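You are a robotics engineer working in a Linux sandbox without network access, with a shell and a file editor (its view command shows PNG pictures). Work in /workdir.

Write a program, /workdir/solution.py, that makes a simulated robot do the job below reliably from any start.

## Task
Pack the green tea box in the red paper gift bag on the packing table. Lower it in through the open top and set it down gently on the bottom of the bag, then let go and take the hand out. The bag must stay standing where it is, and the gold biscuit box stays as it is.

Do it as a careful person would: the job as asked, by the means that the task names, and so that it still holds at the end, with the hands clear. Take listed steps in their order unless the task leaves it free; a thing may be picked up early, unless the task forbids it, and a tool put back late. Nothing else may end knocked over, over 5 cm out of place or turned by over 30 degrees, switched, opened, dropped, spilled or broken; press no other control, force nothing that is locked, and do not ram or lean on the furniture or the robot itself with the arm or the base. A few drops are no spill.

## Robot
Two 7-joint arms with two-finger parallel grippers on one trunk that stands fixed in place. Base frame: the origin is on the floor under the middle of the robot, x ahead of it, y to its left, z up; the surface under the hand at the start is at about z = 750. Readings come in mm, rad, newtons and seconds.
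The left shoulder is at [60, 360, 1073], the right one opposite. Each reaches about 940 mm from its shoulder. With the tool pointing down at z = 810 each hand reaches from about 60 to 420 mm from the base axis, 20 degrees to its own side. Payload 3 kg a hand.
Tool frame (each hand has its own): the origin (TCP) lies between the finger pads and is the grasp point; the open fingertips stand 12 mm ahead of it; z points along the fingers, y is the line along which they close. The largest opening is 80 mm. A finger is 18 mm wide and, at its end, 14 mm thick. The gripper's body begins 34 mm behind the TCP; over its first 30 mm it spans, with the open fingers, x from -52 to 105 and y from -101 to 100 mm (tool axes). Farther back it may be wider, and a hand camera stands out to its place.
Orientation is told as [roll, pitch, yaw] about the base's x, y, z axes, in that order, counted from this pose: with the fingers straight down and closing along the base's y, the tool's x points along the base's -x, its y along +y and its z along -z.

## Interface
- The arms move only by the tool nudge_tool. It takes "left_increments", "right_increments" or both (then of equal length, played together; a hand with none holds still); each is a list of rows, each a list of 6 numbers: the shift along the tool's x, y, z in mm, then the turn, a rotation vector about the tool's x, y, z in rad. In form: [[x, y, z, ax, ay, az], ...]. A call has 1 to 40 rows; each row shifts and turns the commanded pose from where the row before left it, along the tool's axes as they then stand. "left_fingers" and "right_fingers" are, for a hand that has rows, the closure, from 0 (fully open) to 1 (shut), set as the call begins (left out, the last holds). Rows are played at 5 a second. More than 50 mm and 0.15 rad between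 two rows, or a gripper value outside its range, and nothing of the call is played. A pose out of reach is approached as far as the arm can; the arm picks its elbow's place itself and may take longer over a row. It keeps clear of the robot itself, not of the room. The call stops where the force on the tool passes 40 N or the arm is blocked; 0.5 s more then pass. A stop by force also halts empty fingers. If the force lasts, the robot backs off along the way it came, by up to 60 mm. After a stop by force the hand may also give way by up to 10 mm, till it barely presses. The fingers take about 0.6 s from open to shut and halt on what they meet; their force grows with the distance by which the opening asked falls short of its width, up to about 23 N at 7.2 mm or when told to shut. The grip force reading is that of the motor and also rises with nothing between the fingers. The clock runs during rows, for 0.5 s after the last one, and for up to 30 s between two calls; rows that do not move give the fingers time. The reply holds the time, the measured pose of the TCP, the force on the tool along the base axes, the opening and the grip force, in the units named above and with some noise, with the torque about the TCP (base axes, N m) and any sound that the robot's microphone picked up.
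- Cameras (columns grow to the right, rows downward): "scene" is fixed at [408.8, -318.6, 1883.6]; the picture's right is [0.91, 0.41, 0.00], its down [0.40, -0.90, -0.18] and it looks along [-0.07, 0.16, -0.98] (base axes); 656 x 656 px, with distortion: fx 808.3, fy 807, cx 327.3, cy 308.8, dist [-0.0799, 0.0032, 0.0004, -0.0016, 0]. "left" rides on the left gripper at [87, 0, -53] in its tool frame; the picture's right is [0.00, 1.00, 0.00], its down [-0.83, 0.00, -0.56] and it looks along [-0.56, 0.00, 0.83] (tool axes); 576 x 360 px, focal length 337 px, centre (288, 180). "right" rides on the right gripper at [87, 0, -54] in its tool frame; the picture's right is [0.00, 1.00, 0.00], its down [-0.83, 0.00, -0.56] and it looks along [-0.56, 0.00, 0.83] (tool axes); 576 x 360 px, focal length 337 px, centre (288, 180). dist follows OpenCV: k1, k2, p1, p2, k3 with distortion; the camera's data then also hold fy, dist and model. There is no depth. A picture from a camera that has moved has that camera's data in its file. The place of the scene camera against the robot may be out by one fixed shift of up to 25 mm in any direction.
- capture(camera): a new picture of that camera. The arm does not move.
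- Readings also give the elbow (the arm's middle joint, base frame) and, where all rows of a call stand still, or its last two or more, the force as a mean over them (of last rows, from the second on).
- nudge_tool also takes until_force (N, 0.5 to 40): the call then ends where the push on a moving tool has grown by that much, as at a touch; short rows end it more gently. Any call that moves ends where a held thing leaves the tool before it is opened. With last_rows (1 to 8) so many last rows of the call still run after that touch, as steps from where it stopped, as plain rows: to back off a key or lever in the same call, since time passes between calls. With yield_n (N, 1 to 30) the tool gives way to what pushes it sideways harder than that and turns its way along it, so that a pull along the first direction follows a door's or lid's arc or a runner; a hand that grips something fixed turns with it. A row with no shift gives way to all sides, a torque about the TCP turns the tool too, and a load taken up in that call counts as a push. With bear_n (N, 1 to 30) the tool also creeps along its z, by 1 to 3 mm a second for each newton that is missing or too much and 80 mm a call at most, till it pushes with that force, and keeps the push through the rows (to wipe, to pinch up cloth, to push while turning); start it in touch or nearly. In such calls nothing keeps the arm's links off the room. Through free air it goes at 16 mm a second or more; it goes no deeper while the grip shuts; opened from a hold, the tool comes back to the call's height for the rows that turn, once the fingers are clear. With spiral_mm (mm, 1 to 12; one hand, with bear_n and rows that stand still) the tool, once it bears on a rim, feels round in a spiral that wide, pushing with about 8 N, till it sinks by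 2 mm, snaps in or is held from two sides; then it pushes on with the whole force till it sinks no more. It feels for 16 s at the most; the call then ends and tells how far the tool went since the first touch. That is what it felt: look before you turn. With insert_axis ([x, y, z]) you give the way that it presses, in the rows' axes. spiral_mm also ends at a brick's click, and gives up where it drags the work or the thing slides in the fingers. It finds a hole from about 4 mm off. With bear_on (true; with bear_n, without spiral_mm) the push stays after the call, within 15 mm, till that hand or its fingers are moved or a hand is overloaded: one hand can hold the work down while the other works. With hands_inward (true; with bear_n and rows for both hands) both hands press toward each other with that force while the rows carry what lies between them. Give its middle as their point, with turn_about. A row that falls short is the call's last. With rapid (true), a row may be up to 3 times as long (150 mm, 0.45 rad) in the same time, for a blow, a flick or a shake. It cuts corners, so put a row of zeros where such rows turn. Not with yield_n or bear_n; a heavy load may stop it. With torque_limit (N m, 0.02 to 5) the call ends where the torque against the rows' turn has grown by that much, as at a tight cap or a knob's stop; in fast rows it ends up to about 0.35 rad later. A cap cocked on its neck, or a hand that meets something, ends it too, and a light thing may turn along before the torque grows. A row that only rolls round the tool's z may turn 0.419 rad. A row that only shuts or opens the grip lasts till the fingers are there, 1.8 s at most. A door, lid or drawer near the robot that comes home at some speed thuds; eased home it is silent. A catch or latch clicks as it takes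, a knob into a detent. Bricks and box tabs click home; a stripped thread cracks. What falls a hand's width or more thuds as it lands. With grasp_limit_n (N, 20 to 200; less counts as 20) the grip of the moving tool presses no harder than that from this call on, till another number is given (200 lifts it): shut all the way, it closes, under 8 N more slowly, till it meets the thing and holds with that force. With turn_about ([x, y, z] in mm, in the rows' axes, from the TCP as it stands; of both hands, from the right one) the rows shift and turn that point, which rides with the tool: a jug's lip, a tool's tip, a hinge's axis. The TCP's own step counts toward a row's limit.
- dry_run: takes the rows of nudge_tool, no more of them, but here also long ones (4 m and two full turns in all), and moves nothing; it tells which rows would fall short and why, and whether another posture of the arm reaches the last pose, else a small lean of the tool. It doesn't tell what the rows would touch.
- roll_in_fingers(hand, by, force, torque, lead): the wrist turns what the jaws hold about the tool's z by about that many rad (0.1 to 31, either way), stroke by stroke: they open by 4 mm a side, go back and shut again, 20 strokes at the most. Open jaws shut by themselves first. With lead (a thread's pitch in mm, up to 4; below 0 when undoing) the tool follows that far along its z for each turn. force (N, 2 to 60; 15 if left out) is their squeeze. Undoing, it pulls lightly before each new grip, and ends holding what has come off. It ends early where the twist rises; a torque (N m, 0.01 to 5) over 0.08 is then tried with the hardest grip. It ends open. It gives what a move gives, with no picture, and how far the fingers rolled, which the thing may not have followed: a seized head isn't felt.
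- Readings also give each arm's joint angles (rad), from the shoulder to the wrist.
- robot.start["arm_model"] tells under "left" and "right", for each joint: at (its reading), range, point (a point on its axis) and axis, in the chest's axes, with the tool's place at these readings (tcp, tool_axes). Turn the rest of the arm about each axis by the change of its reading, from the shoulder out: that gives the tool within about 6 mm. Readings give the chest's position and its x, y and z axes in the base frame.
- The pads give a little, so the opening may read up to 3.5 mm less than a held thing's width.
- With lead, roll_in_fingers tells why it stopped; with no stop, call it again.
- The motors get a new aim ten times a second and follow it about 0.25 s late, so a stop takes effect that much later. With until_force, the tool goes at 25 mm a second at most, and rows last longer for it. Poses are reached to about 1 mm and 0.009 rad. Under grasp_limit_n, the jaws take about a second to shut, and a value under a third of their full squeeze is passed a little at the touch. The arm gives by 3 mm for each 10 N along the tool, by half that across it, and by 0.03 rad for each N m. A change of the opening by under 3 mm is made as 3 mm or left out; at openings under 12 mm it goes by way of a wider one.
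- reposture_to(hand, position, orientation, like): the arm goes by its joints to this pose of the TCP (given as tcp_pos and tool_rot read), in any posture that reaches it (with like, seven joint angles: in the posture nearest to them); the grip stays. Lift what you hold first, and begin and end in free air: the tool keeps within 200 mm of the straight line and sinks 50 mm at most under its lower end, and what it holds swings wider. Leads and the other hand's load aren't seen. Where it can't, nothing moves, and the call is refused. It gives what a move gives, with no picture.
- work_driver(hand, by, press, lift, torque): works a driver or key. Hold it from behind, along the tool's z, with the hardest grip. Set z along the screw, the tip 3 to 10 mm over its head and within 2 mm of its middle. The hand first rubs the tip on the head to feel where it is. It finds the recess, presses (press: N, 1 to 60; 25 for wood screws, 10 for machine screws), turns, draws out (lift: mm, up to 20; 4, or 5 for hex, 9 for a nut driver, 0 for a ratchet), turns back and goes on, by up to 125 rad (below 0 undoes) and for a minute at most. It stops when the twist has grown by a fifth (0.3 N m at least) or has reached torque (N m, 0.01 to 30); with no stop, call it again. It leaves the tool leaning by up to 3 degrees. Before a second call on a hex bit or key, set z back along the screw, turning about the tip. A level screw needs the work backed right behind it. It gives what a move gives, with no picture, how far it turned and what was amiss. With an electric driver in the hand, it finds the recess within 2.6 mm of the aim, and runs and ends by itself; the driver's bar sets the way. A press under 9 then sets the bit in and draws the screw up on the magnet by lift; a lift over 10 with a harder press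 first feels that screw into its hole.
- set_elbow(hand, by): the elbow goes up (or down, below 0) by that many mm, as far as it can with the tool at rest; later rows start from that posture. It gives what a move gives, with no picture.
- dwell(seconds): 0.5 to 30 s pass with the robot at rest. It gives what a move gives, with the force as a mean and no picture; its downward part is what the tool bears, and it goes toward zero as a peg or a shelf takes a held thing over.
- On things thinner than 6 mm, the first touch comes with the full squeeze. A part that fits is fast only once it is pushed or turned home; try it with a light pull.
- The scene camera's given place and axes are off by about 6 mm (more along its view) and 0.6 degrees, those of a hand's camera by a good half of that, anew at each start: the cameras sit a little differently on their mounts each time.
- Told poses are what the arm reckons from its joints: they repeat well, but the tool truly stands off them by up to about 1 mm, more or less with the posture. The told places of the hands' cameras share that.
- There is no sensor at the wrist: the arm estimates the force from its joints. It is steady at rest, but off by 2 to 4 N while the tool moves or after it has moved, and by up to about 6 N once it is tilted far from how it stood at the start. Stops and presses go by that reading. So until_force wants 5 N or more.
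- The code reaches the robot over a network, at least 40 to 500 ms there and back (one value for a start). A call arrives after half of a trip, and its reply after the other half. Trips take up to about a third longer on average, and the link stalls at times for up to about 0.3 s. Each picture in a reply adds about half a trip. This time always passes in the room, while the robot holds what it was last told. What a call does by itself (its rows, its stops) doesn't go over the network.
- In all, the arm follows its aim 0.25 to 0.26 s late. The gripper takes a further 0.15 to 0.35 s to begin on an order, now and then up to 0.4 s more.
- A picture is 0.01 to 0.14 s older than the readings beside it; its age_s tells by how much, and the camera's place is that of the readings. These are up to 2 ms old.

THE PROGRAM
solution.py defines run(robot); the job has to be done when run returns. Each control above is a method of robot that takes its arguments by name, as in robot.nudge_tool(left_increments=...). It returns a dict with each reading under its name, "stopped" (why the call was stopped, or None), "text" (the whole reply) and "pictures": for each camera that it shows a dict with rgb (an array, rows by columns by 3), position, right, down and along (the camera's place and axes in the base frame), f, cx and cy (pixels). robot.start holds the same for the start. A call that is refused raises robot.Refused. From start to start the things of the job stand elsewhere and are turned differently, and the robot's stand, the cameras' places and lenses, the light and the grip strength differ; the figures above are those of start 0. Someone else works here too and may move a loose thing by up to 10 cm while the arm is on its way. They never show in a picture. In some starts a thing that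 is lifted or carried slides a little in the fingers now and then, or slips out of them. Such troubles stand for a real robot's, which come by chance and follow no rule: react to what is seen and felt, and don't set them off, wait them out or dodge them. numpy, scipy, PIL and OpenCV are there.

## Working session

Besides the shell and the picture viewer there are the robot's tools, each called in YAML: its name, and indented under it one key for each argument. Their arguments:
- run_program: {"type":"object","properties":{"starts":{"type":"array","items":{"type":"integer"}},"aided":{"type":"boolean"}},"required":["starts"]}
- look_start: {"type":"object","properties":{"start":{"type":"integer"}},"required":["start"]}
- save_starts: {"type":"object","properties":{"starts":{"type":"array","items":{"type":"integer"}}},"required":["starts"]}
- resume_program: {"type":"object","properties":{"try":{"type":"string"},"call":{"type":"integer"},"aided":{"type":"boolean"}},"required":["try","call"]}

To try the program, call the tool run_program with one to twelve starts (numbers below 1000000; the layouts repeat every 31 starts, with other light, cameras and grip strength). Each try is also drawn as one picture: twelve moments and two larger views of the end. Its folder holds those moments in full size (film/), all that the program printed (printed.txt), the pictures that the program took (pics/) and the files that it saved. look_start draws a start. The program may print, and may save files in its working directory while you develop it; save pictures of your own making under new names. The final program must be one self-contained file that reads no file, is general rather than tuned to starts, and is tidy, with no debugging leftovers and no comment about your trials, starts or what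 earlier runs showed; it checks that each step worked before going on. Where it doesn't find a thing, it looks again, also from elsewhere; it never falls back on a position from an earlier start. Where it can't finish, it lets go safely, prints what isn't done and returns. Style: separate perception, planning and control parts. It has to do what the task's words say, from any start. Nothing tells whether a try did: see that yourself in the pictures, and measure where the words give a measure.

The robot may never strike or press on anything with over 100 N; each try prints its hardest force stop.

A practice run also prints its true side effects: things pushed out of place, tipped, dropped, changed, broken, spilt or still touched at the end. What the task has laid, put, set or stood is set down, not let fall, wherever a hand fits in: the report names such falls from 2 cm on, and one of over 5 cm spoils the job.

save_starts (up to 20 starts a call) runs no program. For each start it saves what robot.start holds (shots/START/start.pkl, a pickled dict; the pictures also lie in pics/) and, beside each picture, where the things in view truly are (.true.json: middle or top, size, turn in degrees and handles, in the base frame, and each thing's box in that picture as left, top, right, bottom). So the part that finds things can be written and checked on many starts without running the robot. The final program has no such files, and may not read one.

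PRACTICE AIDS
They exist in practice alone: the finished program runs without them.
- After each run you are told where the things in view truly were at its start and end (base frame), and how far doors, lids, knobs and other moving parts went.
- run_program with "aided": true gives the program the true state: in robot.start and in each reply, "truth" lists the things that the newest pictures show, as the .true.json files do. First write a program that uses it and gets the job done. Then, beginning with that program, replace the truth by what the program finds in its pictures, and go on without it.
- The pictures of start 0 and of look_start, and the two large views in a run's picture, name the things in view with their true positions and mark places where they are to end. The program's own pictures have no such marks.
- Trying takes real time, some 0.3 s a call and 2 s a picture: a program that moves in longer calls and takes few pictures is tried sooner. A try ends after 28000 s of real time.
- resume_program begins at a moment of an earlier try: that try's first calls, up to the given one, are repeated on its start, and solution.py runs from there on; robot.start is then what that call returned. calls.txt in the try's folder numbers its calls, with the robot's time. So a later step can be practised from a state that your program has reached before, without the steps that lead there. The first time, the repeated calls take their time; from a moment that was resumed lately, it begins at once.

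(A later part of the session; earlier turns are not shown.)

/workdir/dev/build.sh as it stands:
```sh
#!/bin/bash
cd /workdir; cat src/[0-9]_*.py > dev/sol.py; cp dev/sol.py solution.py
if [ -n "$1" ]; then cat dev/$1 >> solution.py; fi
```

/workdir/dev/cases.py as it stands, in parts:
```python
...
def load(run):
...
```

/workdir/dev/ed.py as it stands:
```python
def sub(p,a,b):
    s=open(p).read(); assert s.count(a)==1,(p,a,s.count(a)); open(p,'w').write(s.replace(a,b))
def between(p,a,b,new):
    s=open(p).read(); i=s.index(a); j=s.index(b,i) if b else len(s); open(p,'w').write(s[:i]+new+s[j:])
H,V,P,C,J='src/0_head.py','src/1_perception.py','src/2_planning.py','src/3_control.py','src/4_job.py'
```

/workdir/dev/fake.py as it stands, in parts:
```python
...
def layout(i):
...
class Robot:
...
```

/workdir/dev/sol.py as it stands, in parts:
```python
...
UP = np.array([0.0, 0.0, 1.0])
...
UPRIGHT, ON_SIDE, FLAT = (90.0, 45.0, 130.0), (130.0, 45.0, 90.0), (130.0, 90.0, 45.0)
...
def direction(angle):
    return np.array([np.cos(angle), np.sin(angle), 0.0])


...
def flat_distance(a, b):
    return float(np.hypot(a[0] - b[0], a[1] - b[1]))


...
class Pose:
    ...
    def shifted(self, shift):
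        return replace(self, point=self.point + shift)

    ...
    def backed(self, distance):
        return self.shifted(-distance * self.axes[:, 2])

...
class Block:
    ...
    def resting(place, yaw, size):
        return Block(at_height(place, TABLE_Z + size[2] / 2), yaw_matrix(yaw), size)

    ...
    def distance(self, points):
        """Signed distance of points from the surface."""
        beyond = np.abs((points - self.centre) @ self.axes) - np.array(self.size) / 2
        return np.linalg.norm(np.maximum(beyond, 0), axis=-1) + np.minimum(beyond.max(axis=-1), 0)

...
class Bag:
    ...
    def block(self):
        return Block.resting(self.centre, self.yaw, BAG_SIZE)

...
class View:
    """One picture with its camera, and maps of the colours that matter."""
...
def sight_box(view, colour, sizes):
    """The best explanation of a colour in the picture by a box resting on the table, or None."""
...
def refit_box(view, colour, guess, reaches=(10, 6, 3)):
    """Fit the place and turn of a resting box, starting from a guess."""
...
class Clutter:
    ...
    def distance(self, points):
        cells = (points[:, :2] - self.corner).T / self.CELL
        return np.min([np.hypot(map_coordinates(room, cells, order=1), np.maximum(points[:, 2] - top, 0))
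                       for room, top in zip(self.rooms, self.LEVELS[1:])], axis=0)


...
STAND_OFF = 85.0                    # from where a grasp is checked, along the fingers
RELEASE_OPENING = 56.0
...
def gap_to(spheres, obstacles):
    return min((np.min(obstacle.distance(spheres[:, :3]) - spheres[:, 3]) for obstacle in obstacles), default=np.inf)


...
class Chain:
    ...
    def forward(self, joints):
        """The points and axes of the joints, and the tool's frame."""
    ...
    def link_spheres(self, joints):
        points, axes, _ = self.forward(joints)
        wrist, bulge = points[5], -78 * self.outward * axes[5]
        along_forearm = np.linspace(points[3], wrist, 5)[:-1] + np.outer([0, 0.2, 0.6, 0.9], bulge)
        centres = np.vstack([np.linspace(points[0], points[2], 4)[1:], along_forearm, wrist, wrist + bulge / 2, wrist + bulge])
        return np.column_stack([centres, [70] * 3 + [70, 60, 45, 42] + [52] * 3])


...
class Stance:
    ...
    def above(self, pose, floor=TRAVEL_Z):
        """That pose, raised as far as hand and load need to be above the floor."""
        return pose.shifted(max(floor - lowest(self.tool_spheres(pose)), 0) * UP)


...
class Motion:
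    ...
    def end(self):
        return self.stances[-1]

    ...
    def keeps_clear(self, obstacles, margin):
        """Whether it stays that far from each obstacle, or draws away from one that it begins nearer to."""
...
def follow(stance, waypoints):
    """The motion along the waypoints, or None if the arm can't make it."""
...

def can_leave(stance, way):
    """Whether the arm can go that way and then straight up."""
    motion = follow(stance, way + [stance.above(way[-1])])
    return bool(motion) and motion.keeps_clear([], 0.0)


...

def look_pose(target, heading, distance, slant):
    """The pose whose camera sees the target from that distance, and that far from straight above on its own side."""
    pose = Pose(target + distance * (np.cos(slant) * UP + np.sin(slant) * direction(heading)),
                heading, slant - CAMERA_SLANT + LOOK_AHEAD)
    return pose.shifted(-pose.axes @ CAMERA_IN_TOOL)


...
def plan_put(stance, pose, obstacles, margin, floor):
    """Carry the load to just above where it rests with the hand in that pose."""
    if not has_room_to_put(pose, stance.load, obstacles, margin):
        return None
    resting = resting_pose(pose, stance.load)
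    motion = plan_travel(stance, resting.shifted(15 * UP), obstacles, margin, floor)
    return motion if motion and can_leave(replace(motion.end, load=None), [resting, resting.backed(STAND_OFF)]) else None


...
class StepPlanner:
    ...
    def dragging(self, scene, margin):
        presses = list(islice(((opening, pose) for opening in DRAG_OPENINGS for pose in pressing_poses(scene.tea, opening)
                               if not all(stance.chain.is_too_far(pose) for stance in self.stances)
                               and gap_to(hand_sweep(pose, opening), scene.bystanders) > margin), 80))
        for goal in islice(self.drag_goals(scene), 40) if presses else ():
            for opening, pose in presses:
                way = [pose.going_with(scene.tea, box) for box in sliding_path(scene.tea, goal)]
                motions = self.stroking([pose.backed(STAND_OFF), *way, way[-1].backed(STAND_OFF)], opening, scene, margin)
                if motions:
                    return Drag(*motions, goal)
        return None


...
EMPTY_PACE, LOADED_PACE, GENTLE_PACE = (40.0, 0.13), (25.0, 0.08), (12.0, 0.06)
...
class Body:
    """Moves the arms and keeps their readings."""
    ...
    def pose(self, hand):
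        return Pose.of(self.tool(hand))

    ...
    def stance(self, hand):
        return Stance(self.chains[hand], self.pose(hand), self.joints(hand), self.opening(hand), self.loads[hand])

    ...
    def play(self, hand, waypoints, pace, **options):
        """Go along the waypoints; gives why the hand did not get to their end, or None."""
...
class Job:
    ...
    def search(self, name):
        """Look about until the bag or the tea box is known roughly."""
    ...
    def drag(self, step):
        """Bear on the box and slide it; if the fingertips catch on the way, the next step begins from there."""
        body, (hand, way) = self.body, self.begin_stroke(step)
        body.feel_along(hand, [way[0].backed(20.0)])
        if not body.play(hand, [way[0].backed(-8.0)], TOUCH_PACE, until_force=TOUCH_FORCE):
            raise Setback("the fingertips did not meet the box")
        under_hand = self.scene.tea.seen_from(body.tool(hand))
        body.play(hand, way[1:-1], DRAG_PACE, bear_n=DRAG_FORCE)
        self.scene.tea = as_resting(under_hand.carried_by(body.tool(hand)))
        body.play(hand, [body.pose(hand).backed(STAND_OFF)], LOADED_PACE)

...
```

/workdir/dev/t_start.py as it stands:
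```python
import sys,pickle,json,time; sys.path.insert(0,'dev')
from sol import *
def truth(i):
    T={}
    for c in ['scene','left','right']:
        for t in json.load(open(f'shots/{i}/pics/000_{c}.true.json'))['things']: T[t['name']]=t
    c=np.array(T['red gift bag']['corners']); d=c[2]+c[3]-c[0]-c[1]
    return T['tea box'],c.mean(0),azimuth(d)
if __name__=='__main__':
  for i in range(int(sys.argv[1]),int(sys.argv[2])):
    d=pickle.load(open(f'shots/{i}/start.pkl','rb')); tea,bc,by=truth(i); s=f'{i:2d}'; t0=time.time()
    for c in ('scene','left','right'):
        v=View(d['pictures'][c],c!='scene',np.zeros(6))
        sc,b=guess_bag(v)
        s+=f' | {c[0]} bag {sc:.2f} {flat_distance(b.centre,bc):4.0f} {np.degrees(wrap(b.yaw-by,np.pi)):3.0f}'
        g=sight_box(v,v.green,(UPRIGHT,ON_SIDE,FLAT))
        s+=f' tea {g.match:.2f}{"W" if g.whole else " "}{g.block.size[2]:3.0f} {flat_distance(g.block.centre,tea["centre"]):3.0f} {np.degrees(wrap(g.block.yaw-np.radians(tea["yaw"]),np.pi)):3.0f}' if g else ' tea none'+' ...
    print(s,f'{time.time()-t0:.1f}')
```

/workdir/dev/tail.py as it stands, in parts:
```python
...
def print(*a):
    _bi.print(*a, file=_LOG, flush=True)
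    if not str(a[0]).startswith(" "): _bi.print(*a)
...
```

```bash
cd /workdir; cut -c1-260 runs/042_start115/log.txt | sed -n '90,$p'; ls runs/042_start115/film; cat runs/042_start115/calls.txt | tail -30 | cut -c1-200
```

```text
  pic14 left
    refit: [673.2  90.5 772.5] y-24.6 m1.00
  t130 l 17r [666.6  77.5 806.5] hd155 ln-0 w80.2 F[0.2, 1.0, 0.6] q[0.17, 0.77, 0.33, 1.69, -0.55, 0.79, 0.38]  
  t139 l 40r [721.1 195.  849.7] hd155 ln-0 w80.2 F[1.2, 2.0, 0.0] q[-0.47, 0.99, 0.76, 1.48, -0.03, 1.06, -0.32]  
  t142 l 14r [720.8 194.6 918.3] hd155 ln-0 w80.2 F[0.3, 1.1, -0.8] q[-0.49, 0.88, 0.8, 1.49, 0.01, 1.15, -0.29]  
  t144 l 6r [ 719.6  193.9 1129. ] hd155 ln0 w80.2 F[0.5, 0.7, -0.4] q[-0.51, 0.71, 0.92, 1.23, 0.08, 1.52, -0.14]  
    plan_giving_way: [ 370.3  281.8 1326. ]
  t147 l 15r [ 371.4  281.  1326.4] hd155 ln-0 w80.2 F[0.1, 1.6, 0.8] q[-0.78, -0.85, 0.52, 1.98, 0.41, 1.91, -0.71]  
  t152 r 23r [ 686.   111.2 1154. ] hd66 ln-26 w69.9 F[0.8, -0.1, -2.1] q[-0.04, 0.75, 1.0, 1.22, -0.49, 1.04, -3.44]  
  pic15 right
    sight_box: tea [710.7 165.5 795. ] y-25.0 m0.96 True
    sight_box: None
Move h90 r ln-45 o45 w70 gap14 to [587.9  68.4]
  t159 r 25r [616.2 210.  878.3] hd-25 ln-45 w69.9 F[-0.5, -1.2, 1.3] q[0.77, 1.03, 0.29, 1.1, -1.16, 1.16, -1.22]  
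  pic16 right
    refit: [711.9 162.7 795. ] y-24.9 m1.00
  t163 r 18r [670.6 181.1 817.8] hd-25 ln-45 w69.9 F[0.5, 0.1, 0.6] q[0.72, 1.2, 0.25, 0.95, -1.17, 1.08, -1.28]  
  pic17 right
    sight_held_box: d[-1.2  0.   1.3] swing0.2
  t165 r 5r [670.4 181.2 817.7] hd-24 ln-45 w43.3 F[0.7, 0.0, 0.5] q[0.72, 1.2, 0.24, 0.95, -1.17, 1.08, -1.28]  
  t172 r 33r [587.8  68.8 874.8] hd-70 ln45 w43.3 F[1.0, 0.7, -3.4] q[-0.35, 1.05, 1.04, 1.82, -0.1, 0.6, -1.48]  
  pic18 right
    sight_held_box: d[-1.8 -1.2  1.6] swing-0.4
  t176 r 14r [587.7  69.2 858.3] hd-70 ln45 w43.3 F[0.1, 0.4, -1.8] q[-0.34, 1.08, 1.02, 1.81, -0.11, 0.58, -1.5] stopped in row 14 (right hand): the force on the tool changed by as much as was asked; the commanded pose now  
  t178 r 4r [587.7  69.3 858.3] hd-70 ln45 w56.2 F[0.3, 0.5, -2.0] q[-0.34, 1.08, 1.02, 1.81, -0.11, 0.58, -1.5]  
  t179 r 4r [607.6  12.4 917.9] hd-70 ln45 w56.2 F[1.5, 0.1, -1.0] q[-0.51, 0.98, 1.12, 1.86, -0.08, 0.71, -1.52]  
  t181 r 6r [ 607.9   11.8 1127. ] hd-70 ln45 w56.2 F[1.5, -1.2, -0.7] q[-0.64, 0.74, 1.36, 1.71, 0.05, 1.03, -1.37]  
  t186 r 20r [ 528.5   76.4 1193.8] hd20 ln-26 w56.2 F[1.4, -0.1, -1.0] q[-0.63, 0.42, 1.62, 1.83, -0.78, 1.04, -2.26]  
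  pic19 right
    sight_box: tea [582.8  90.9 815. ] y-69.9 m0.97 True
    sight_box: gold [ 651.9 -191.4  815. ] y-89.9 m0.86 False
Pack h130 r ln22 o28 w70 gap54
  t188 r 4r [ 528.5   76.4 1193.8] hd20 ln-26 w70.3 F[1.5, -0.1, -1.0] q[-0.63, 0.42, 1.62, 1.83, -0.78, 1.04, -2.26]  
  t194 r 23r [583.4  87.8 949.6] hd-70 ln22 w70.3 F[0.6, 0.2, -1.3] q[-0.2, 0.81, 1.01, 1.72, -0.39, 0.84, -1.07]  
  pic20 right
    refit: [581.1  90.1 815. ] y-70.2 m0.99
  t198 r 18r [572.2 115.4 870.6] hd-70 ln22 w70.3 F[0.5, 0.4, -0.8] q[-0.06, 0.92, 0.89, 1.7, -0.46, 0.72, -1.03]  
  pic21 right
    sight_held_box: d[-0.4  0.2  0.4] swing0.7
  t200 r 5r [572.4 115.7 870.6] hd-70 ln22 w43.3 F[0.6, 0.6, -0.3] q[-0.06, 0.93, 0.89, 1.69, -0.46, 0.72, -1.03]  
  t202 r 6r [573.2 116.8 931.5] hd-70 ln22 w43.3 F[0.9, 0.7, -2.4] q[-0.1, 0.84, 0.96, 1.68, -0.4, 0.81, -1.03]  
  t205 r 12r [ 572.8  116.4 1211.5] hd-70 ln22 w43.3 F[1.4, 0.3, -2.7] q[-0.08, 0.64, 1.12, 1.22, -0.24, 1.4, -1.01]  
    entry side 1 tw5 ease0 rim1.0 q[-1.56, 1.03, 1.48, 2.38, -0.99, 1.44, -2.52]
  t210 r 26r [ 468.3 -403.5 1208.1] hd2 ln22 w43.3 F[1.3, 2.0, -2.4] q[-1.57, 0.91, 2.06, 1.85, -0.58, 2.09, -2.57]  
  pic22 right
    sight_held_box: d[ 0.6 -0.6  0. ] swing-0.6
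    fit_rim: [ 493.6 -357.2 1046. ] y88.3 m0.57 len80 ends30
  t214 r 14r [ 444.2 -346.1 1269.1] hd-3 ln-26 w43.3 F[2.4, -0.9, -2.7] q[-1.85, 1.19, 2.52, 2.33, -0.94, 1.58, -2.29]  
  pic23 right
    fit_rim: [ 669.8 -426.7 1046. ] y72.6 m0.67 len90 ends0
  pic24 scene
  pic25 left
  pic26 right
    plan_giving_way: [ 312.3 -556.7 1326. ]
  t223 r 27r [ 313.1 -557.  1325.7] hd-101 ln0 w43.3 F[0.4, 0.1, -2.5] q[-2.45, 1.02, 2.55, 1.96, -0.56, 2.03, -1.31]  
  t229 l 26r [ 414.  -331.7 1253. ] hd-14 ln-38 w80.2 F[0.4, 0.7, 1.3] q[-1.37, -0.74, 2.12, 1.02, 0.17, 1.17, -2.36]  
  pic27 left
    fit_rim: [ 520.4 -371.2 1046. ] y78.3 m0.94 len940 ends260
    plan_giving_way: [ 205.8   75.  1326. ]
  t233 l 15r [ 206.4   75.8 1325.7] hd-14 ln-0 w80.2 F[0.6, 1.1, -0.2] q[-0.96, 0.88, 2.6, 1.99, -0.44, 1.93, -1.73]  
  t239 r 26r [ 481.7 -419.9 1210.5] hd-7 ln22 w43.3 F[0.3, 1.2, -2.1] q[-1.53, 0.96, 2.04, 1.79, -0.61, 2.12, -2.44]  
  pic28 right
    sight_held_box: d[-0.4  0.   0.2] swing-0.1
    fit_rim: [ 523.3 -370.6 1046. ] y78.2 m0.92 len120 ends45
  t247 r 40r [ 459.9 -415.8 1027.6] hd-7 ln22 w43.3 F[0.4, 0.8, -1.4] q[-1.65, 1.16, 1.85, 2.23, -0.81, 1.81, -2.37]  
  t254 r 30r [ 466.8 -417.3  891.8] hd-7 ln22 w43.3 F[0.6, 1.7, -1.7] q[-1.59, 1.21, 1.55, 2.31, -1.03, 1.59, -2.37]  
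  t258 r 18r [ 467.  -417.2  871.2] hd-7 ln22 w43.3 F[0.6, 1.5, -0.5] q[-1.58, 1.23, 1.51, 2.32, -1.08, 1.56, -2.36] stopped in row 18 (right hand): the force on the tool changed by as much as was asked; the commanded pose now  
  t260 r 4r [ 467.  -417.1  871.3] hd-7 ln22 w56.2 F[0.9, 1.1, -0.5] q[-1.58, 1.23, 1.51, 2.32, -1.08, 1.56, -2.37]  
  t268 r 40r [ 481.4 -421.9 1158.5] hd-7 ln22 w56.2 F[1.2, 0.8, -0.1] q[-1.57, 1.02, 1.99, 1.92, -0.65, 2.01, -2.42]  
  t270 r 7r [ 481.5 -422.  1211. ] hd-7 ln22 w56.2 F[0.8, 0.8, 0.4] q[-1.54, 0.96, 2.04, 1.78, -0.6, 2.11, -2.44]  
  t273 r 14r [ 466.7 -359.5 1269.8] hd-12 ln-25 w56.2 F[1.3, -0.2, -1.6] q[-1.8, 1.16, 2.48, 2.27, -1.01, 1.62, -2.17]  
  pic29 right
    fit_rim: [ 523.6 -373.5 1046. ] y78.7 m0.96 len965 ends255
    sight_box: tea [ 496.9 -420.5  815. ] y-6.9 m0.97 True
The tea box is packed in the bag.
00_0s.png
01_23s.png
02_36s.png
03_58s.png
04_77s.png
05_98s.png
06_112s.png
07_139s.png
08_172s.png
09_210s.png
10_229s.png
11_274s.png
70 185.6 s capture
71 188.3 s nudge_tool
72 193.5 s nudge_tool
73 193.5 s capture
74 197.8 s nudge_tool
75 197.8 s capture
76 199.9 s nudge_tool
77 201.6 s nudge_tool
78 204.6 s nudge_tool
79 210.4 s nudge_tool
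80 210.5 s capture
81 214.1 s nudge_tool
82 214.2 s capture
83 214.8 s capture
84 214.9 s capture
85 215.0 s capture
86 222.8 s nudge_tool
87 228.6 s nudge_tool
88 228.6 s capture
89 232.8 s nudge_tool
90 238.6 s nudge_tool
91 238.6 s capture
92 247.3 s nudge_tool
93 253.9 s nudge_tool
94 258.0 s nudge_tool
95 259.5 s nudge_tool
96 268.1 s nudge_tool
97 270.0 s nudge_tool
98 273.4 s nudge_tool
99 273.5 s capture
```

```bash
cd /workdir; cat > dev/t_gap.py <<'E'
import sys,re,pickle; sys.path.insert(0,'dev')
from fake import *
run=sys.argv[1]; s=int(run.split('start')[1]); d,sc=layout(s%31)
b=Body(Robot(d))
for l in open(f'runs/{run}/log.txt'):
    m=re.match(r'  t(\d+) ([lr]) .* q\[([^\]]*)\]',l)
    if not m: continue
    h={'l':'left','r':'right'}[m[2]]; q=np.array(eval('['+m[3]+']')); ch=b.chains[h]; sp=ch.link_spheres(q)
    g=sc.bag.block.distance(sp[:,:3])-sp[:,3]; p=ch.forward(q)[0]
    print(m[1],m[2],q.round(2).tolist(),'gap',g.round(0),'elbow',p[3].round(0))
E
python3 dev/t_gap.py 042_start115 | sed -n '28,60p'; python3 - <<'E'
import cv2,numpy as np
ims=[cv2.imread(f'/workdir/runs/042_start115/film/{n}.png') for n in ('07_139s','08_172s','09_210s','10_229s')]
print(ims[0].shape)
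cv2.imwrite('/workdir/dev/m.png',np.vstack([np.hstack(ims[:2]),np.hstack(ims[2:])]))
E
```

```text
105 l [0.21, 0.72, 0.2, 1.79, 0.21, 0.55, -1.36] gap [527. 502. 496. 434. 367. 303. 244. 269. 232. 195.] elbow [ 320.  288. 1257.]
106 l [0.15, 0.54, 0.22, 1.86, 0.22, 0.66, -1.36] gap [541. 532. 541. 479. 410. 344. 281. 295. 259. 223.] elbow [ 286.  307. 1303.]
108 l [0.12, 0.27, 0.23, 1.67, 0.2, 1.12, -1.27] gap [561. 571. 598. 537. 477. 425. 379. 380. 356. 334.] elbow [ 218.  322. 1356.]
112 l [0.03, -0.68, 0.2, 2.02, 0.14, 1.79, -0.32] gap [617. 678. 747. 712. 666. 626. 591. 605. 584. 564.] elbow [ -76.  348. 1370.]
116 r [0.24, 0.68, 0.87, 1.21, -0.95, 1.46, -1.57] gap [239. 223. 242. 202. 194. 211. 251. 303. 302. 301.] elbow [ 278. -242. 1285.]
118 l [0.03, -0.68, 0.21, 2.02, 0.14, 1.79, -0.32] gap [617. 678. 747. 712. 665. 624. 588. 602. 581. 561.] elbow [ -76.  347. 1370.]
122 r [-0.09, -0.78, 0.42, 2.01, 0.31, 1.84, -2.36] gap [370. 461. 557. 531. 505. 499. 491. 469. 475. 483.] elbow [-105. -311. 1351.]
126 l [0.14, 0.63, 0.39, 1.69, -0.49, 0.92, 0.34] gap [536. 521. 525. 455. 381. 307. 235. 225. 196. 166.] elbow [ 301.  294. 1284.]
130 l [0.17, 0.77, 0.33, 1.69, -0.55, 0.79, 0.38] gap [526. 500. 493. 427. 358. 292. 231. 231. 203. 176.] elbow [ 328.  287. 1246.]
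139 l [-0.47, 0.99, 0.76, 1.48, -0.03, 1.06, -0.32] gap [566. 581. 612. 556. 513. 474. 429. 453. 421. 390.] elbow [ 351.  444. 1197.]
142 l [-0.49, 0.88, 0.8, 1.49, 0.01, 1.15, -0.29] gap [569. 586. 620. 563. 519. 480. 435. 451. 421. 393.] elbow [ 335.  439. 1230.]
144 l [-0.51, 0.71, 0.92, 1.23, 0.08, 1.52, -0.14] gap [572. 593. 629. 567. 539. 524. 505. 515. 498. 483.] elbow [ 305.  422. 1280.]
147 l [-0.78, -0.85, 0.52, 1.98, 0.41, 1.91, -0.71] gap [566. 581. 612. 587. 562. 546. 542. 601. 575. 551.] elbow [ -46.  197. 1335.]
152 r [-0.04, 0.75, 1.0, 1.22, -0.49, 1.04, -3.44] gap [230. 203. 216. 174. 175. 197. 232. 234. 250. 267.] elbow [ 311. -301. 1274.]
159 r [0.77, 1.03, 0.29, 1.1, -1.16, 1.16, -1.22] gap [233. 195. 180. 129. 122. 170. 235. 300. 298. 297.] elbow [ 267. -126. 1168.]
163 r [0.72, 1.2, 0.25, 0.95, -1.17, 1.08, -1.28] gap [221. 165. 127.  82.  78. 140. 207. 272. 271. 270.] elbow [ 290. -131. 1113.]
165 r [0.72, 1.2, 0.24, 0.95, -1.17, 1.08, -1.28] gap [221. 165. 127.  82.  77. 138. 205. 269. 269. 268.] elbow [ 290. -132. 1113.]
172 r [-0.35, 1.05, 1.04, 1.82, -0.1, 0.6, -1.48] gap [208. 149. 129.  79.  46.  37.  20.  11.  35.  60.] elbow [ 361. -394. 1194.]
176 r [-0.34, 1.08, 1.02, 1.81, -0.11, 0.58, -1.5] gap [205. 143. 119.  68.  34.  24.   8.  10.  34.  58.] elbow [ 365. -394. 1184.]
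178 r [-0.34, 1.08, 1.02, 1.81, -0.11, 0.58, -1.5] gap [205. 143. 119.  68.  34.  24.   8.  10.  34.  58.] elbow [ 365. -394. 1184.]
179 r [-0.51, 0.98, 1.12, 1.86, -0.08, 0.71, -1.52] gap [218. 170. 158. 108.  77.  73.  53. -40.  -4.  33.] elbow [ 343. -433. 1219.]
181 r [-0.64, 0.74, 1.36, 1.71, 0.05, 1.03, -1.37] gap [242. 224. 238. 199. 189. 210. 221. 153. 181. 211.] elbow [ 289. -430. 1295.]
186 r [-0.63, 0.42, 1.62, 1.83, -0.78, 1.04, -2.26] gap [270. 283. 324. 301. 286. 280. 269. 272. 269. 270.] elbow [ 210. -367. 1363.]
188 r [-0.63, 0.42, 1.62, 1.83, -0.78, 1.04, -2.26] gap [270. 283. 324. 301. 286. 280. 269. 272. 269. 270.] elbow [ 210. -367. 1363.]
194 r [-0.2, 0.81, 1.01, 1.72, -0.39, 0.84, -1.07] gap [225. 192. 199. 153. 123. 109. 109.  86. 111. 136.] elbow [ 328. -343. 1259.]
198 r [-0.06, 0.92, 0.89, 1.7, -0.46, 0.72, -1.03] gap [214. 168. 164. 113.  75.  54.  81.  96. 116. 137.] elbow [ 346. -313. 1223.]
200 r [-0.06, 0.93, 0.89, 1.69, -0.46, 0.72, -1.03] gap [213. 166. 161. 110.  72.  52.  80.  95. 116. 137.] elbow [ 348. -313. 1220.]
202 r [-0.1, 0.84, 0.96, 1.68, -0.4, 0.81, -1.03] gap [221. 185. 189. 142. 111.  97. 113. 106. 130. 154.] elbow [ 332. -320. 1249.]
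205 r [-0.08, 0.64, 1.12, 1.22, -0.24, 1.4, -1.01] gap [240. 227. 249. 215. 229. 266. 308. 309. 329. 349.] elbow [ 283. -303. 1305.]
210 r [-1.57, 0.91, 2.06, 1.85, -0.58, 2.09, -2.57] gap [291. 307. 344. 300. 280. 297. 316. 320. 328. 336.] elbow [ 133. -586. 1298.]
214 r [-1.85, 1.19, 2.52, 2.33, -0.94, 1.58, -2.29] gap [312. 343. 393. 366. 338. 340. 339. 340. 336. 335.] elbow [  32. -631. 1253.]
223 r [-2.45, 1.02, 2.55, 1.96, -0.56, 2.03, -1.31] gap [358. 434. 514. 483. 457. 454. 457. 463. 463. 464.] elbow [ -91. -544. 1297.]
229 l [-1.37, -0.74, 2.12, 1.02, 0.17, 1.17, -2.36] gap [529. 507. 504. 421. 372. 347. 332. 310. 309. 310.] elbow [  80.  106. 1277.]
(400, 640, 3)
```

View /workdir/dev/m.png

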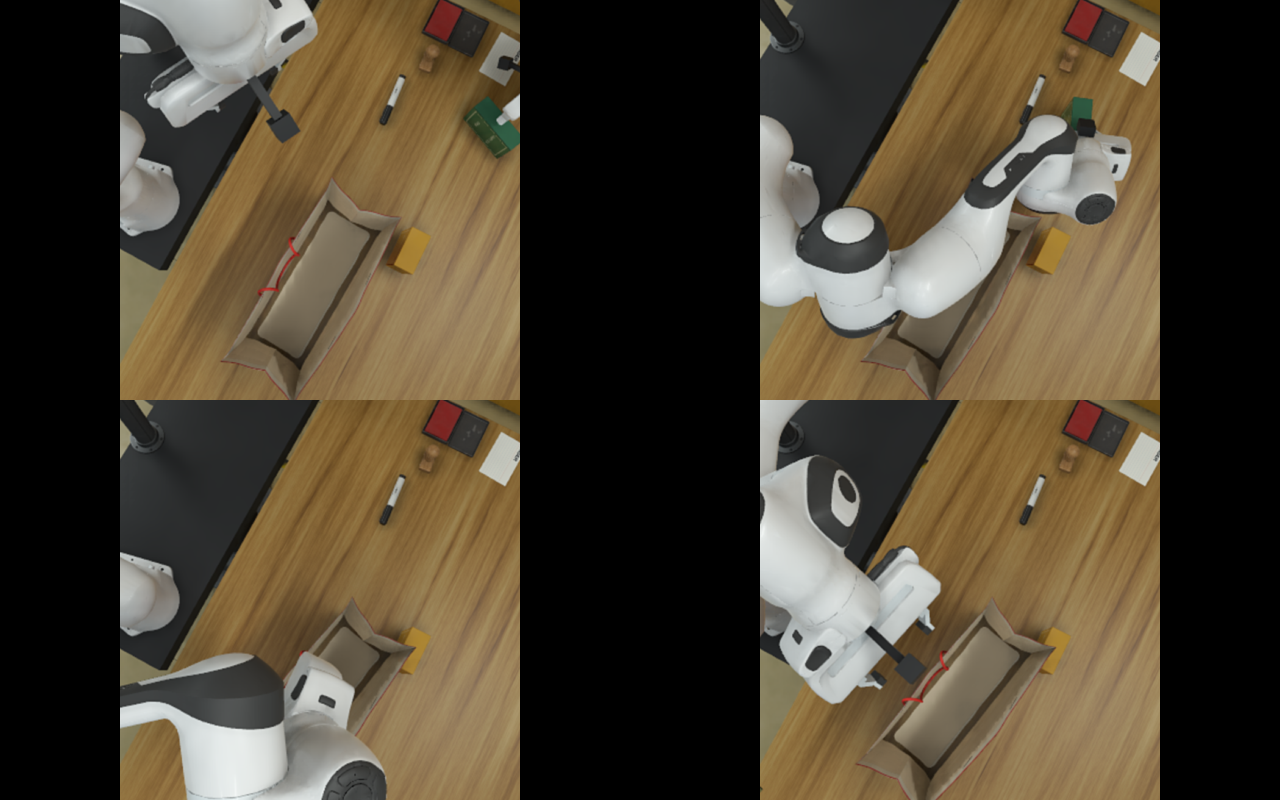

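```bash
cd /workdir; python3 - <<'E'
import sys; sys.path.insert(0,'dev')
from ed import *
between(P,"def can_leave(","def look_pose(",'''def can_leave(stance, way, obstacles, margin):
    """Whether the arm can go that way and then straight up."""
    motion = follow(stance, way + [stance.above(way[-1])])
    return bool(motion) and motion.keeps_clear(obstacles, margin)


def plan_stroke(stance, way, obstacles, margin):
    """The motion along that way, if it keeps clear and the arm can rise from its end."""
    motion = follow(stance, way)
    clear = motion and motion.keeps_clear(obstacles, margin) and can_leave(motion.end, way[-1:], obstacles, margin)
    return motion if clear else None


def plan_lift(stance, obstacles):
    """Take hand and load up over the bag's height, drifting away from whatever stands close."""
    def crowding(motion):
        gaps = np.array([gap_to(passing.spheres, obstacles) for passing in motion.stances])
        return np.sum(np.maximum(25.0 - gaps, 0) ** 2) + flat_distance(stance.pose.point, motion.end.pose.point)

    drifts = [np.zeros(3)] + [25.0 * direction(stance.pose.heading + k * np.pi / 4) for k in range(8)]
    motions = (follow(stance, [pose, stance.above(pose)]) for pose in (stance.pose.shifted(d + 60 * UP) for d in drifts))
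    return min(filter(None, motions), key=crowding, default=None)


''')
sub(P,'''    return motion if motion and can_leave(replace(motion.end, load=None), [resting, resting.backed(STAND_OFF)]) else None
''','''    freed = motion and replace(motion.end, opening=RELEASE_OPENING, load=None)
    return motion if freed and can_leave(freed, [resting, resting.backed(STAND_OFF)], obstacles, margin) else None
''')
sub(P,"[pose.backed(STAND_OFF), *way, way[-1].backed(STAND_OFF)]","[pose.backed(STAND_OFF), *way, way[-1].shifted(STAND_OFF * UP)]")
sub(J,"body.play(hand, [body.pose(hand).backed(STAND_OFF)], LOADED_PACE)","body.play(hand, [body.pose(hand).shifted(STAND_OFF * UP)], LOADED_PACE)")
E
bash dev/build.sh tail.py
python3 - <<'E'
import pickle, cv2, numpy as np
P=pickle.load(open('/workdir/runs/042_start115/pics.pkl','rb'))
ims=[P[i]['rgb'] for i in (6,7,9,11)]
cv2.imwrite('/workdir/dev/m.png',cv2.cvtColor(np.vstack([np.hstack(ims[:2]),np.hstack(ims[2:])]),cv2.COLOR_RGB2BGR))
E
cat dev/cases.py
```

```text
"""Logged hand pictures with the true tea box."""
import sys,pickle,glob,os; sys.path.insert(0,'dev')
import sol
from sol import *
def things(p):
    t=p.get('truth') or []; t=t['things'] if isinstance(t,dict) else t
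    return {x['name']:x for x in t}
def tool_of(st,h): return Frame(np.array(st[h+'_tcp_pos']),Rotation.from_euler('xyz',st[h+'_tool_rot']).as_matrix()@TOOL_AT_ZERO)
def load(run):
    P=pickle.load(open(run+'/pics.pkl','rb')); s=run.split('start')[1]; M={}
    if os.path.exists(f'shots/{s}/start.pkl'):
        d=pickle.load(open(f'shots/{s}/start.pkl','rb'))
        for h in HANDS: M[h]=fit_mount(View(d['pictures'][h],True,np.zeros(6)),tool_of(d,h),d[h+'_gripper_width'])
    for p in P:
        h=p['cam']
        if h in HANDS and M.get(h) is None and p['state'][h+'_gripper_width']>78:
            M[h]=fit_mount(View(p,True,np.zeros(6)),tool_of(p['state'],h),p['state'][h+'_gripper_width'])
    for p in P: p['mount']=M.get(p['cam']) if M.get(p['cam']) is not None else np.zeros(6)
    return P
if __name__=='__main__':
    out=[]
    for run in sorted(sum((glob.glob(f'runs/{a}*') for a in sys.argv[2:]),[])):
        if not os.path.exists(run+'/pics.pkl'): continue
        last=None;n=0
        for k,p in enumerate(load(run)):
            t=things(p).get('tea box')
            if not t or p['cam']=='scene': continue
            st=p['state']; h=p['cam']; z=t['centre'][2]-750
            size={65:UPRIGHT,66:UPRIGHT,45:ON_SIDE,22:FLAT,23:FLAT}.get(round(z))
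            if not size or st[h+'_tcp_pos'][2]<1100: continue
            v=View(p,True,p['mount']); b=Block.resting(t['centre'],0,(100,100,size[2]))
            if not v.shows(v.project(b.corners)).all(): continue
            key=(tuple(t['centre']),tuple(np.round(np.array(st[h+'_tcp_pos'])/20)))
            if key in [o[4] for o in out if o[0]==run] or sum(o[0]==run and o[4][0]==key[0] for o in out)>=(4 if size==FLAT else 1): continue
            out.append((run,k,p,(t['centre'],size,t['yaw']),key))
    pickle.dump(out,open(sys.argv[1],'wb')); print(len(out),sum(o[3][1]==FLAT for o in out))
```

View /workdir/dev/m.png

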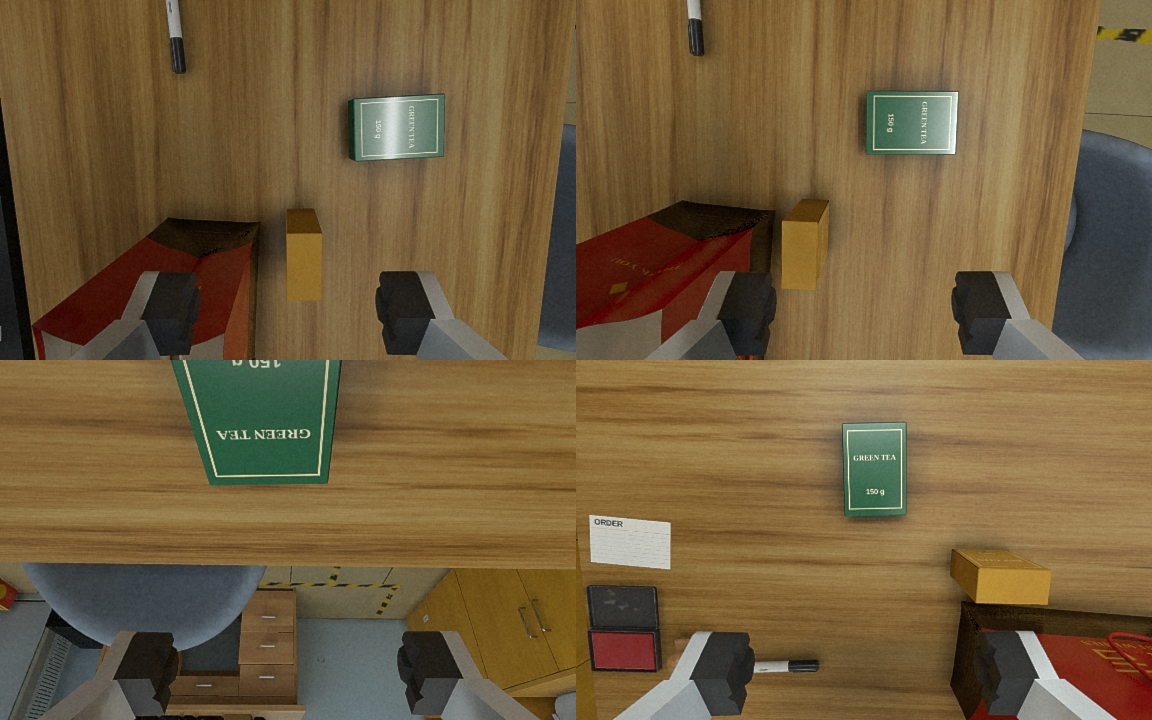

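```bash
cd /workdir; cat > dev/t_gl.py <<'E'
import sys; sys.path.insert(0,'dev')
from cases import *
P=load('runs/042_start115'); ims=[]
for i in (6,7):
    v=View(P[i],True,P[i]['mount'])
    for s in (UPRIGHT,ON_SIDE,FLAT):
        r=sight_box(v,v.green,(s,)); print(i,s,r.block.centre.round(),round(r.match,2),round(refit_box(v,v.green,r.block).match,2))
    c=(slice(70,190),slice(270,470))
    ims.append(np.hstack([P[i]['rgb'][c],np.repeat((v.green[c]*255).astype(np.uint8)[...,None],3,2)]))
    y=125
    for x in range(340,455,8) if i==6 else range(285,395,8): print(x,P[i]['rgb'][y,x],v.redness[y,x].round(2),v.blueness[y,x].round(2),v.green[y,x].round(2))
cv2.imwrite('dev/m.png',cv2.resize(cv2.cvtColor(np.vstack(ims),cv2.COLOR_RGB2BGR),None,fx=3,fy=3))
E
python3 dev/t_gl.py; ls dev/*.pkl dev/t_*.py | grep -v lay_
```

```text
6 (90.0, 45.0, 130.0) [725. -28. 815.] 0.52 0.59
6 (130.0, 45.0, 90.0) [735. -17. 795.] 0.36 0.35
6 (130.0, 90.0, 45.0) [738. -20. 772.] 0.21 0.2
340 [78 64 46] 0.17 -0.32 0.0
348 [37 37 22] -0.0 -0.47 0.09
356 [101 125 111] -0.21 -0.11 0.82
364 [111 134 120] -0.17 -0.11 0.67
372 [132 149 140] -0.12 -0.07 0.47
380 [202 216 203] -0.07 -0.07 0.29
388 [208 216 209] -0.04 -0.03 0.0
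396 [203 211 206] -0.04 -0.02 0.0
404 [148 165 153] -0.1 -0.07 0.0
412 [142 160 146] -0.1 -0.09 0.0
420 [118 140 129] -0.17 -0.09 0.03
428 [102 128 111] -0.22 -0.14 0.22
436 [115 134 112] -0.14 -0.17 0.06
444 [69 76 52] -0.08 -0.3 0.06
452 [126 104  73] 0.18 -0.35 0.0
7 (90.0, 45.0, 130.0) [769.  -5. 815.] 0.77 0.67
7 (130.0, 45.0, 90.0) [790.  -0. 795.] 0.56 0.62
7 (130.0, 90.0, 45.0) [767. -18. 772.] 0.72 0.68
285 [68 53 32] 0.23 -0.44 0.0
293 [ 63 100  77] -0.47 -0.27 1.0
301 [58 98 74] -0.5 -0.27 1.0
309 [ 66 105  80] -0.44 -0.25 1.0
317 [ 85 114  92] -0.27 -0.2 1.0
325 [ 79 113  92] -0.35 -0.2 1.0
333 [ 87 118 102] -0.3 -0.15 1.0
341 [ 99 128 112] -0.25 -0.14 0.98
349 [134 149 130] -0.1 -0.11 0.39
357 [138 160 148] -0.14 -0.08 0.56
365 [152 175 163] -0.13 -0.07 0.0
373 [211 225 210] -0.06 -0.07 0.0
381 [99 96 79] 0.03 -0.15 0.0
389 [139 119  93] 0.15 -0.25 0.0
dev/t_back.py
dev/t_box.py
dev/t_cl.py
dev/t_clut.py
dev/t_fit.py
dev/t_flat.py
dev/t_gap.py
dev/t_gl.py
dev/t_gloss.py
dev/t_green.py
dev/t_held.py
dev/t_l1.py
dev/t_pk.py
dev/t_plan.py
dev/t_prof.py
dev/t_rim.py
dev/t_rough.py
dev/t_start.py
dev/t_top.py
dev/t_way.py
dev/t_why.py
```

View /workdir/dev/m.png

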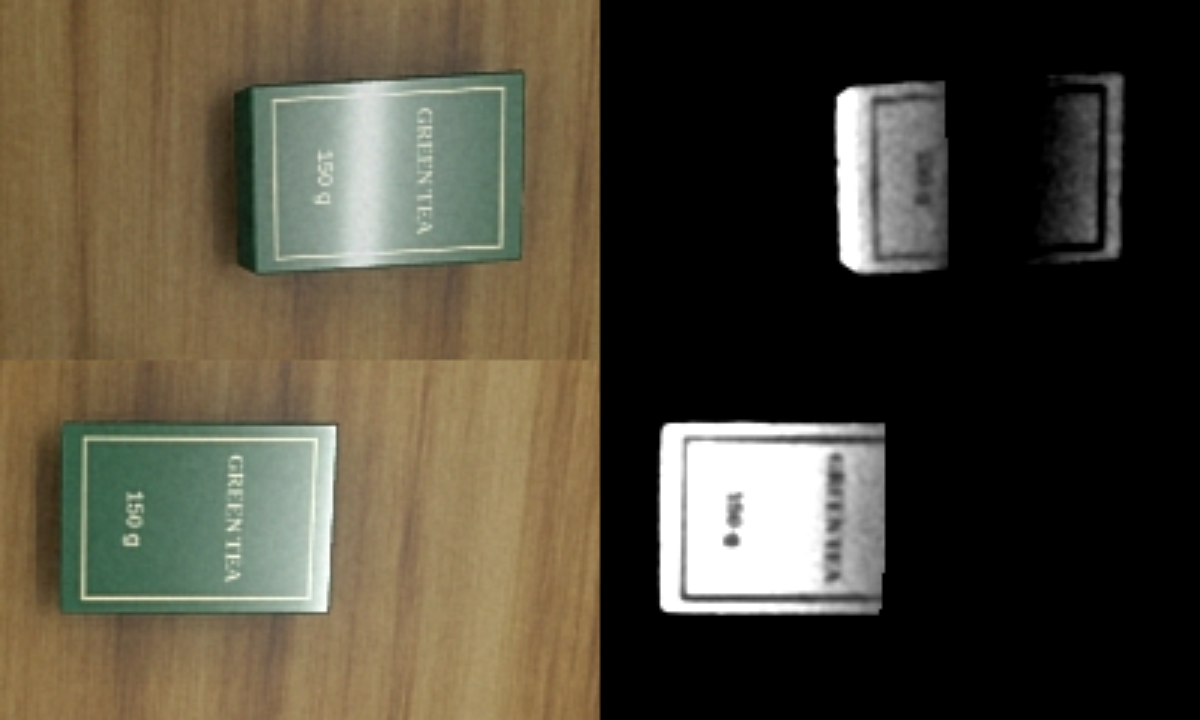

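```bash
cd /workdir; python3 - <<'E'
import glob,re
ms=[]
for f in sorted(glob.glob('runs/0[34]*/log.txt')):
    last=None
    for l in open(f):
        m=re.search(r'sight_box: tea \[(.*?)\] y\S+ m(\S+) (\w+)',l)
        if m: last=(float(m[2]),m[1].split()[-1],f)
        if re.match('Pack|Move|Tip|Drag',l) and last: ms.append(last)
ms.sort(); print(len(ms)); [print(m) for m in ms[:30]]
E
```

```text
151
(0.76, '772.5', 'runs/040_start7/log.txt')
(0.76, '772.5', 'runs/040_start7/log.txt')
(0.76, '772.5', 'runs/040_start7/log.txt')
(0.76, '815.', 'runs/031_start20/log.txt')
(0.77, '815.', 'runs/042_start115/log.txt')
(0.78, '795.', 'runs/039_start0/log.txt')
(0.79, '815.', 'runs/031_start24/log.txt')
(0.89, '772.5', 'runs/039_start4/log.txt')
(0.9, '772.5', 'runs/039_start8/log.txt')
(0.9, '815.', 'runs/031_start21/log.txt')
(0.91, '815.', 'runs/031_start26/log.txt')
(0.91, '815.', 'runs/040_start18/log.txt')
(0.91, '815.', 'runs/040_start28/log.txt')
(0.92, '795.', 'runs/040_start28/log.txt')
(0.93, '772.5', 'runs/039_start8/log.txt')
(0.93, '815.', 'runs/031_start25/log.txt')
(0.93, '815.', 'runs/031_start63/log.txt')
(0.93, '815.', 'runs/039_start5/log.txt')
(0.93, '815.', 'runs/040_start15/log.txt')
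(0.94, '795.', 'runs/040_start15/log.txt')
(0.94, '795.', 'runs/040_start18/log.txt')
(0.94, '815.', 'runs/031_start27/log.txt')
(0.94, '815.', 'runs/039_start5/log.txt')
(0.95, '772.5', 'runs/039_start4/log.txt')
(0.95, '772.5', 'runs/040_start18/log.txt')
(0.95, '815.', 'runs/031_start22/log.txt')
(0.95, '815.', 'runs/031_start24/log.txt')
(0.95, '815.', 'runs/031_start32/log.txt')
(0.95, '815.', 'runs/039_start4/log.txt')
(0.95, '815.', 'runs/039_start5/log.txt')
```

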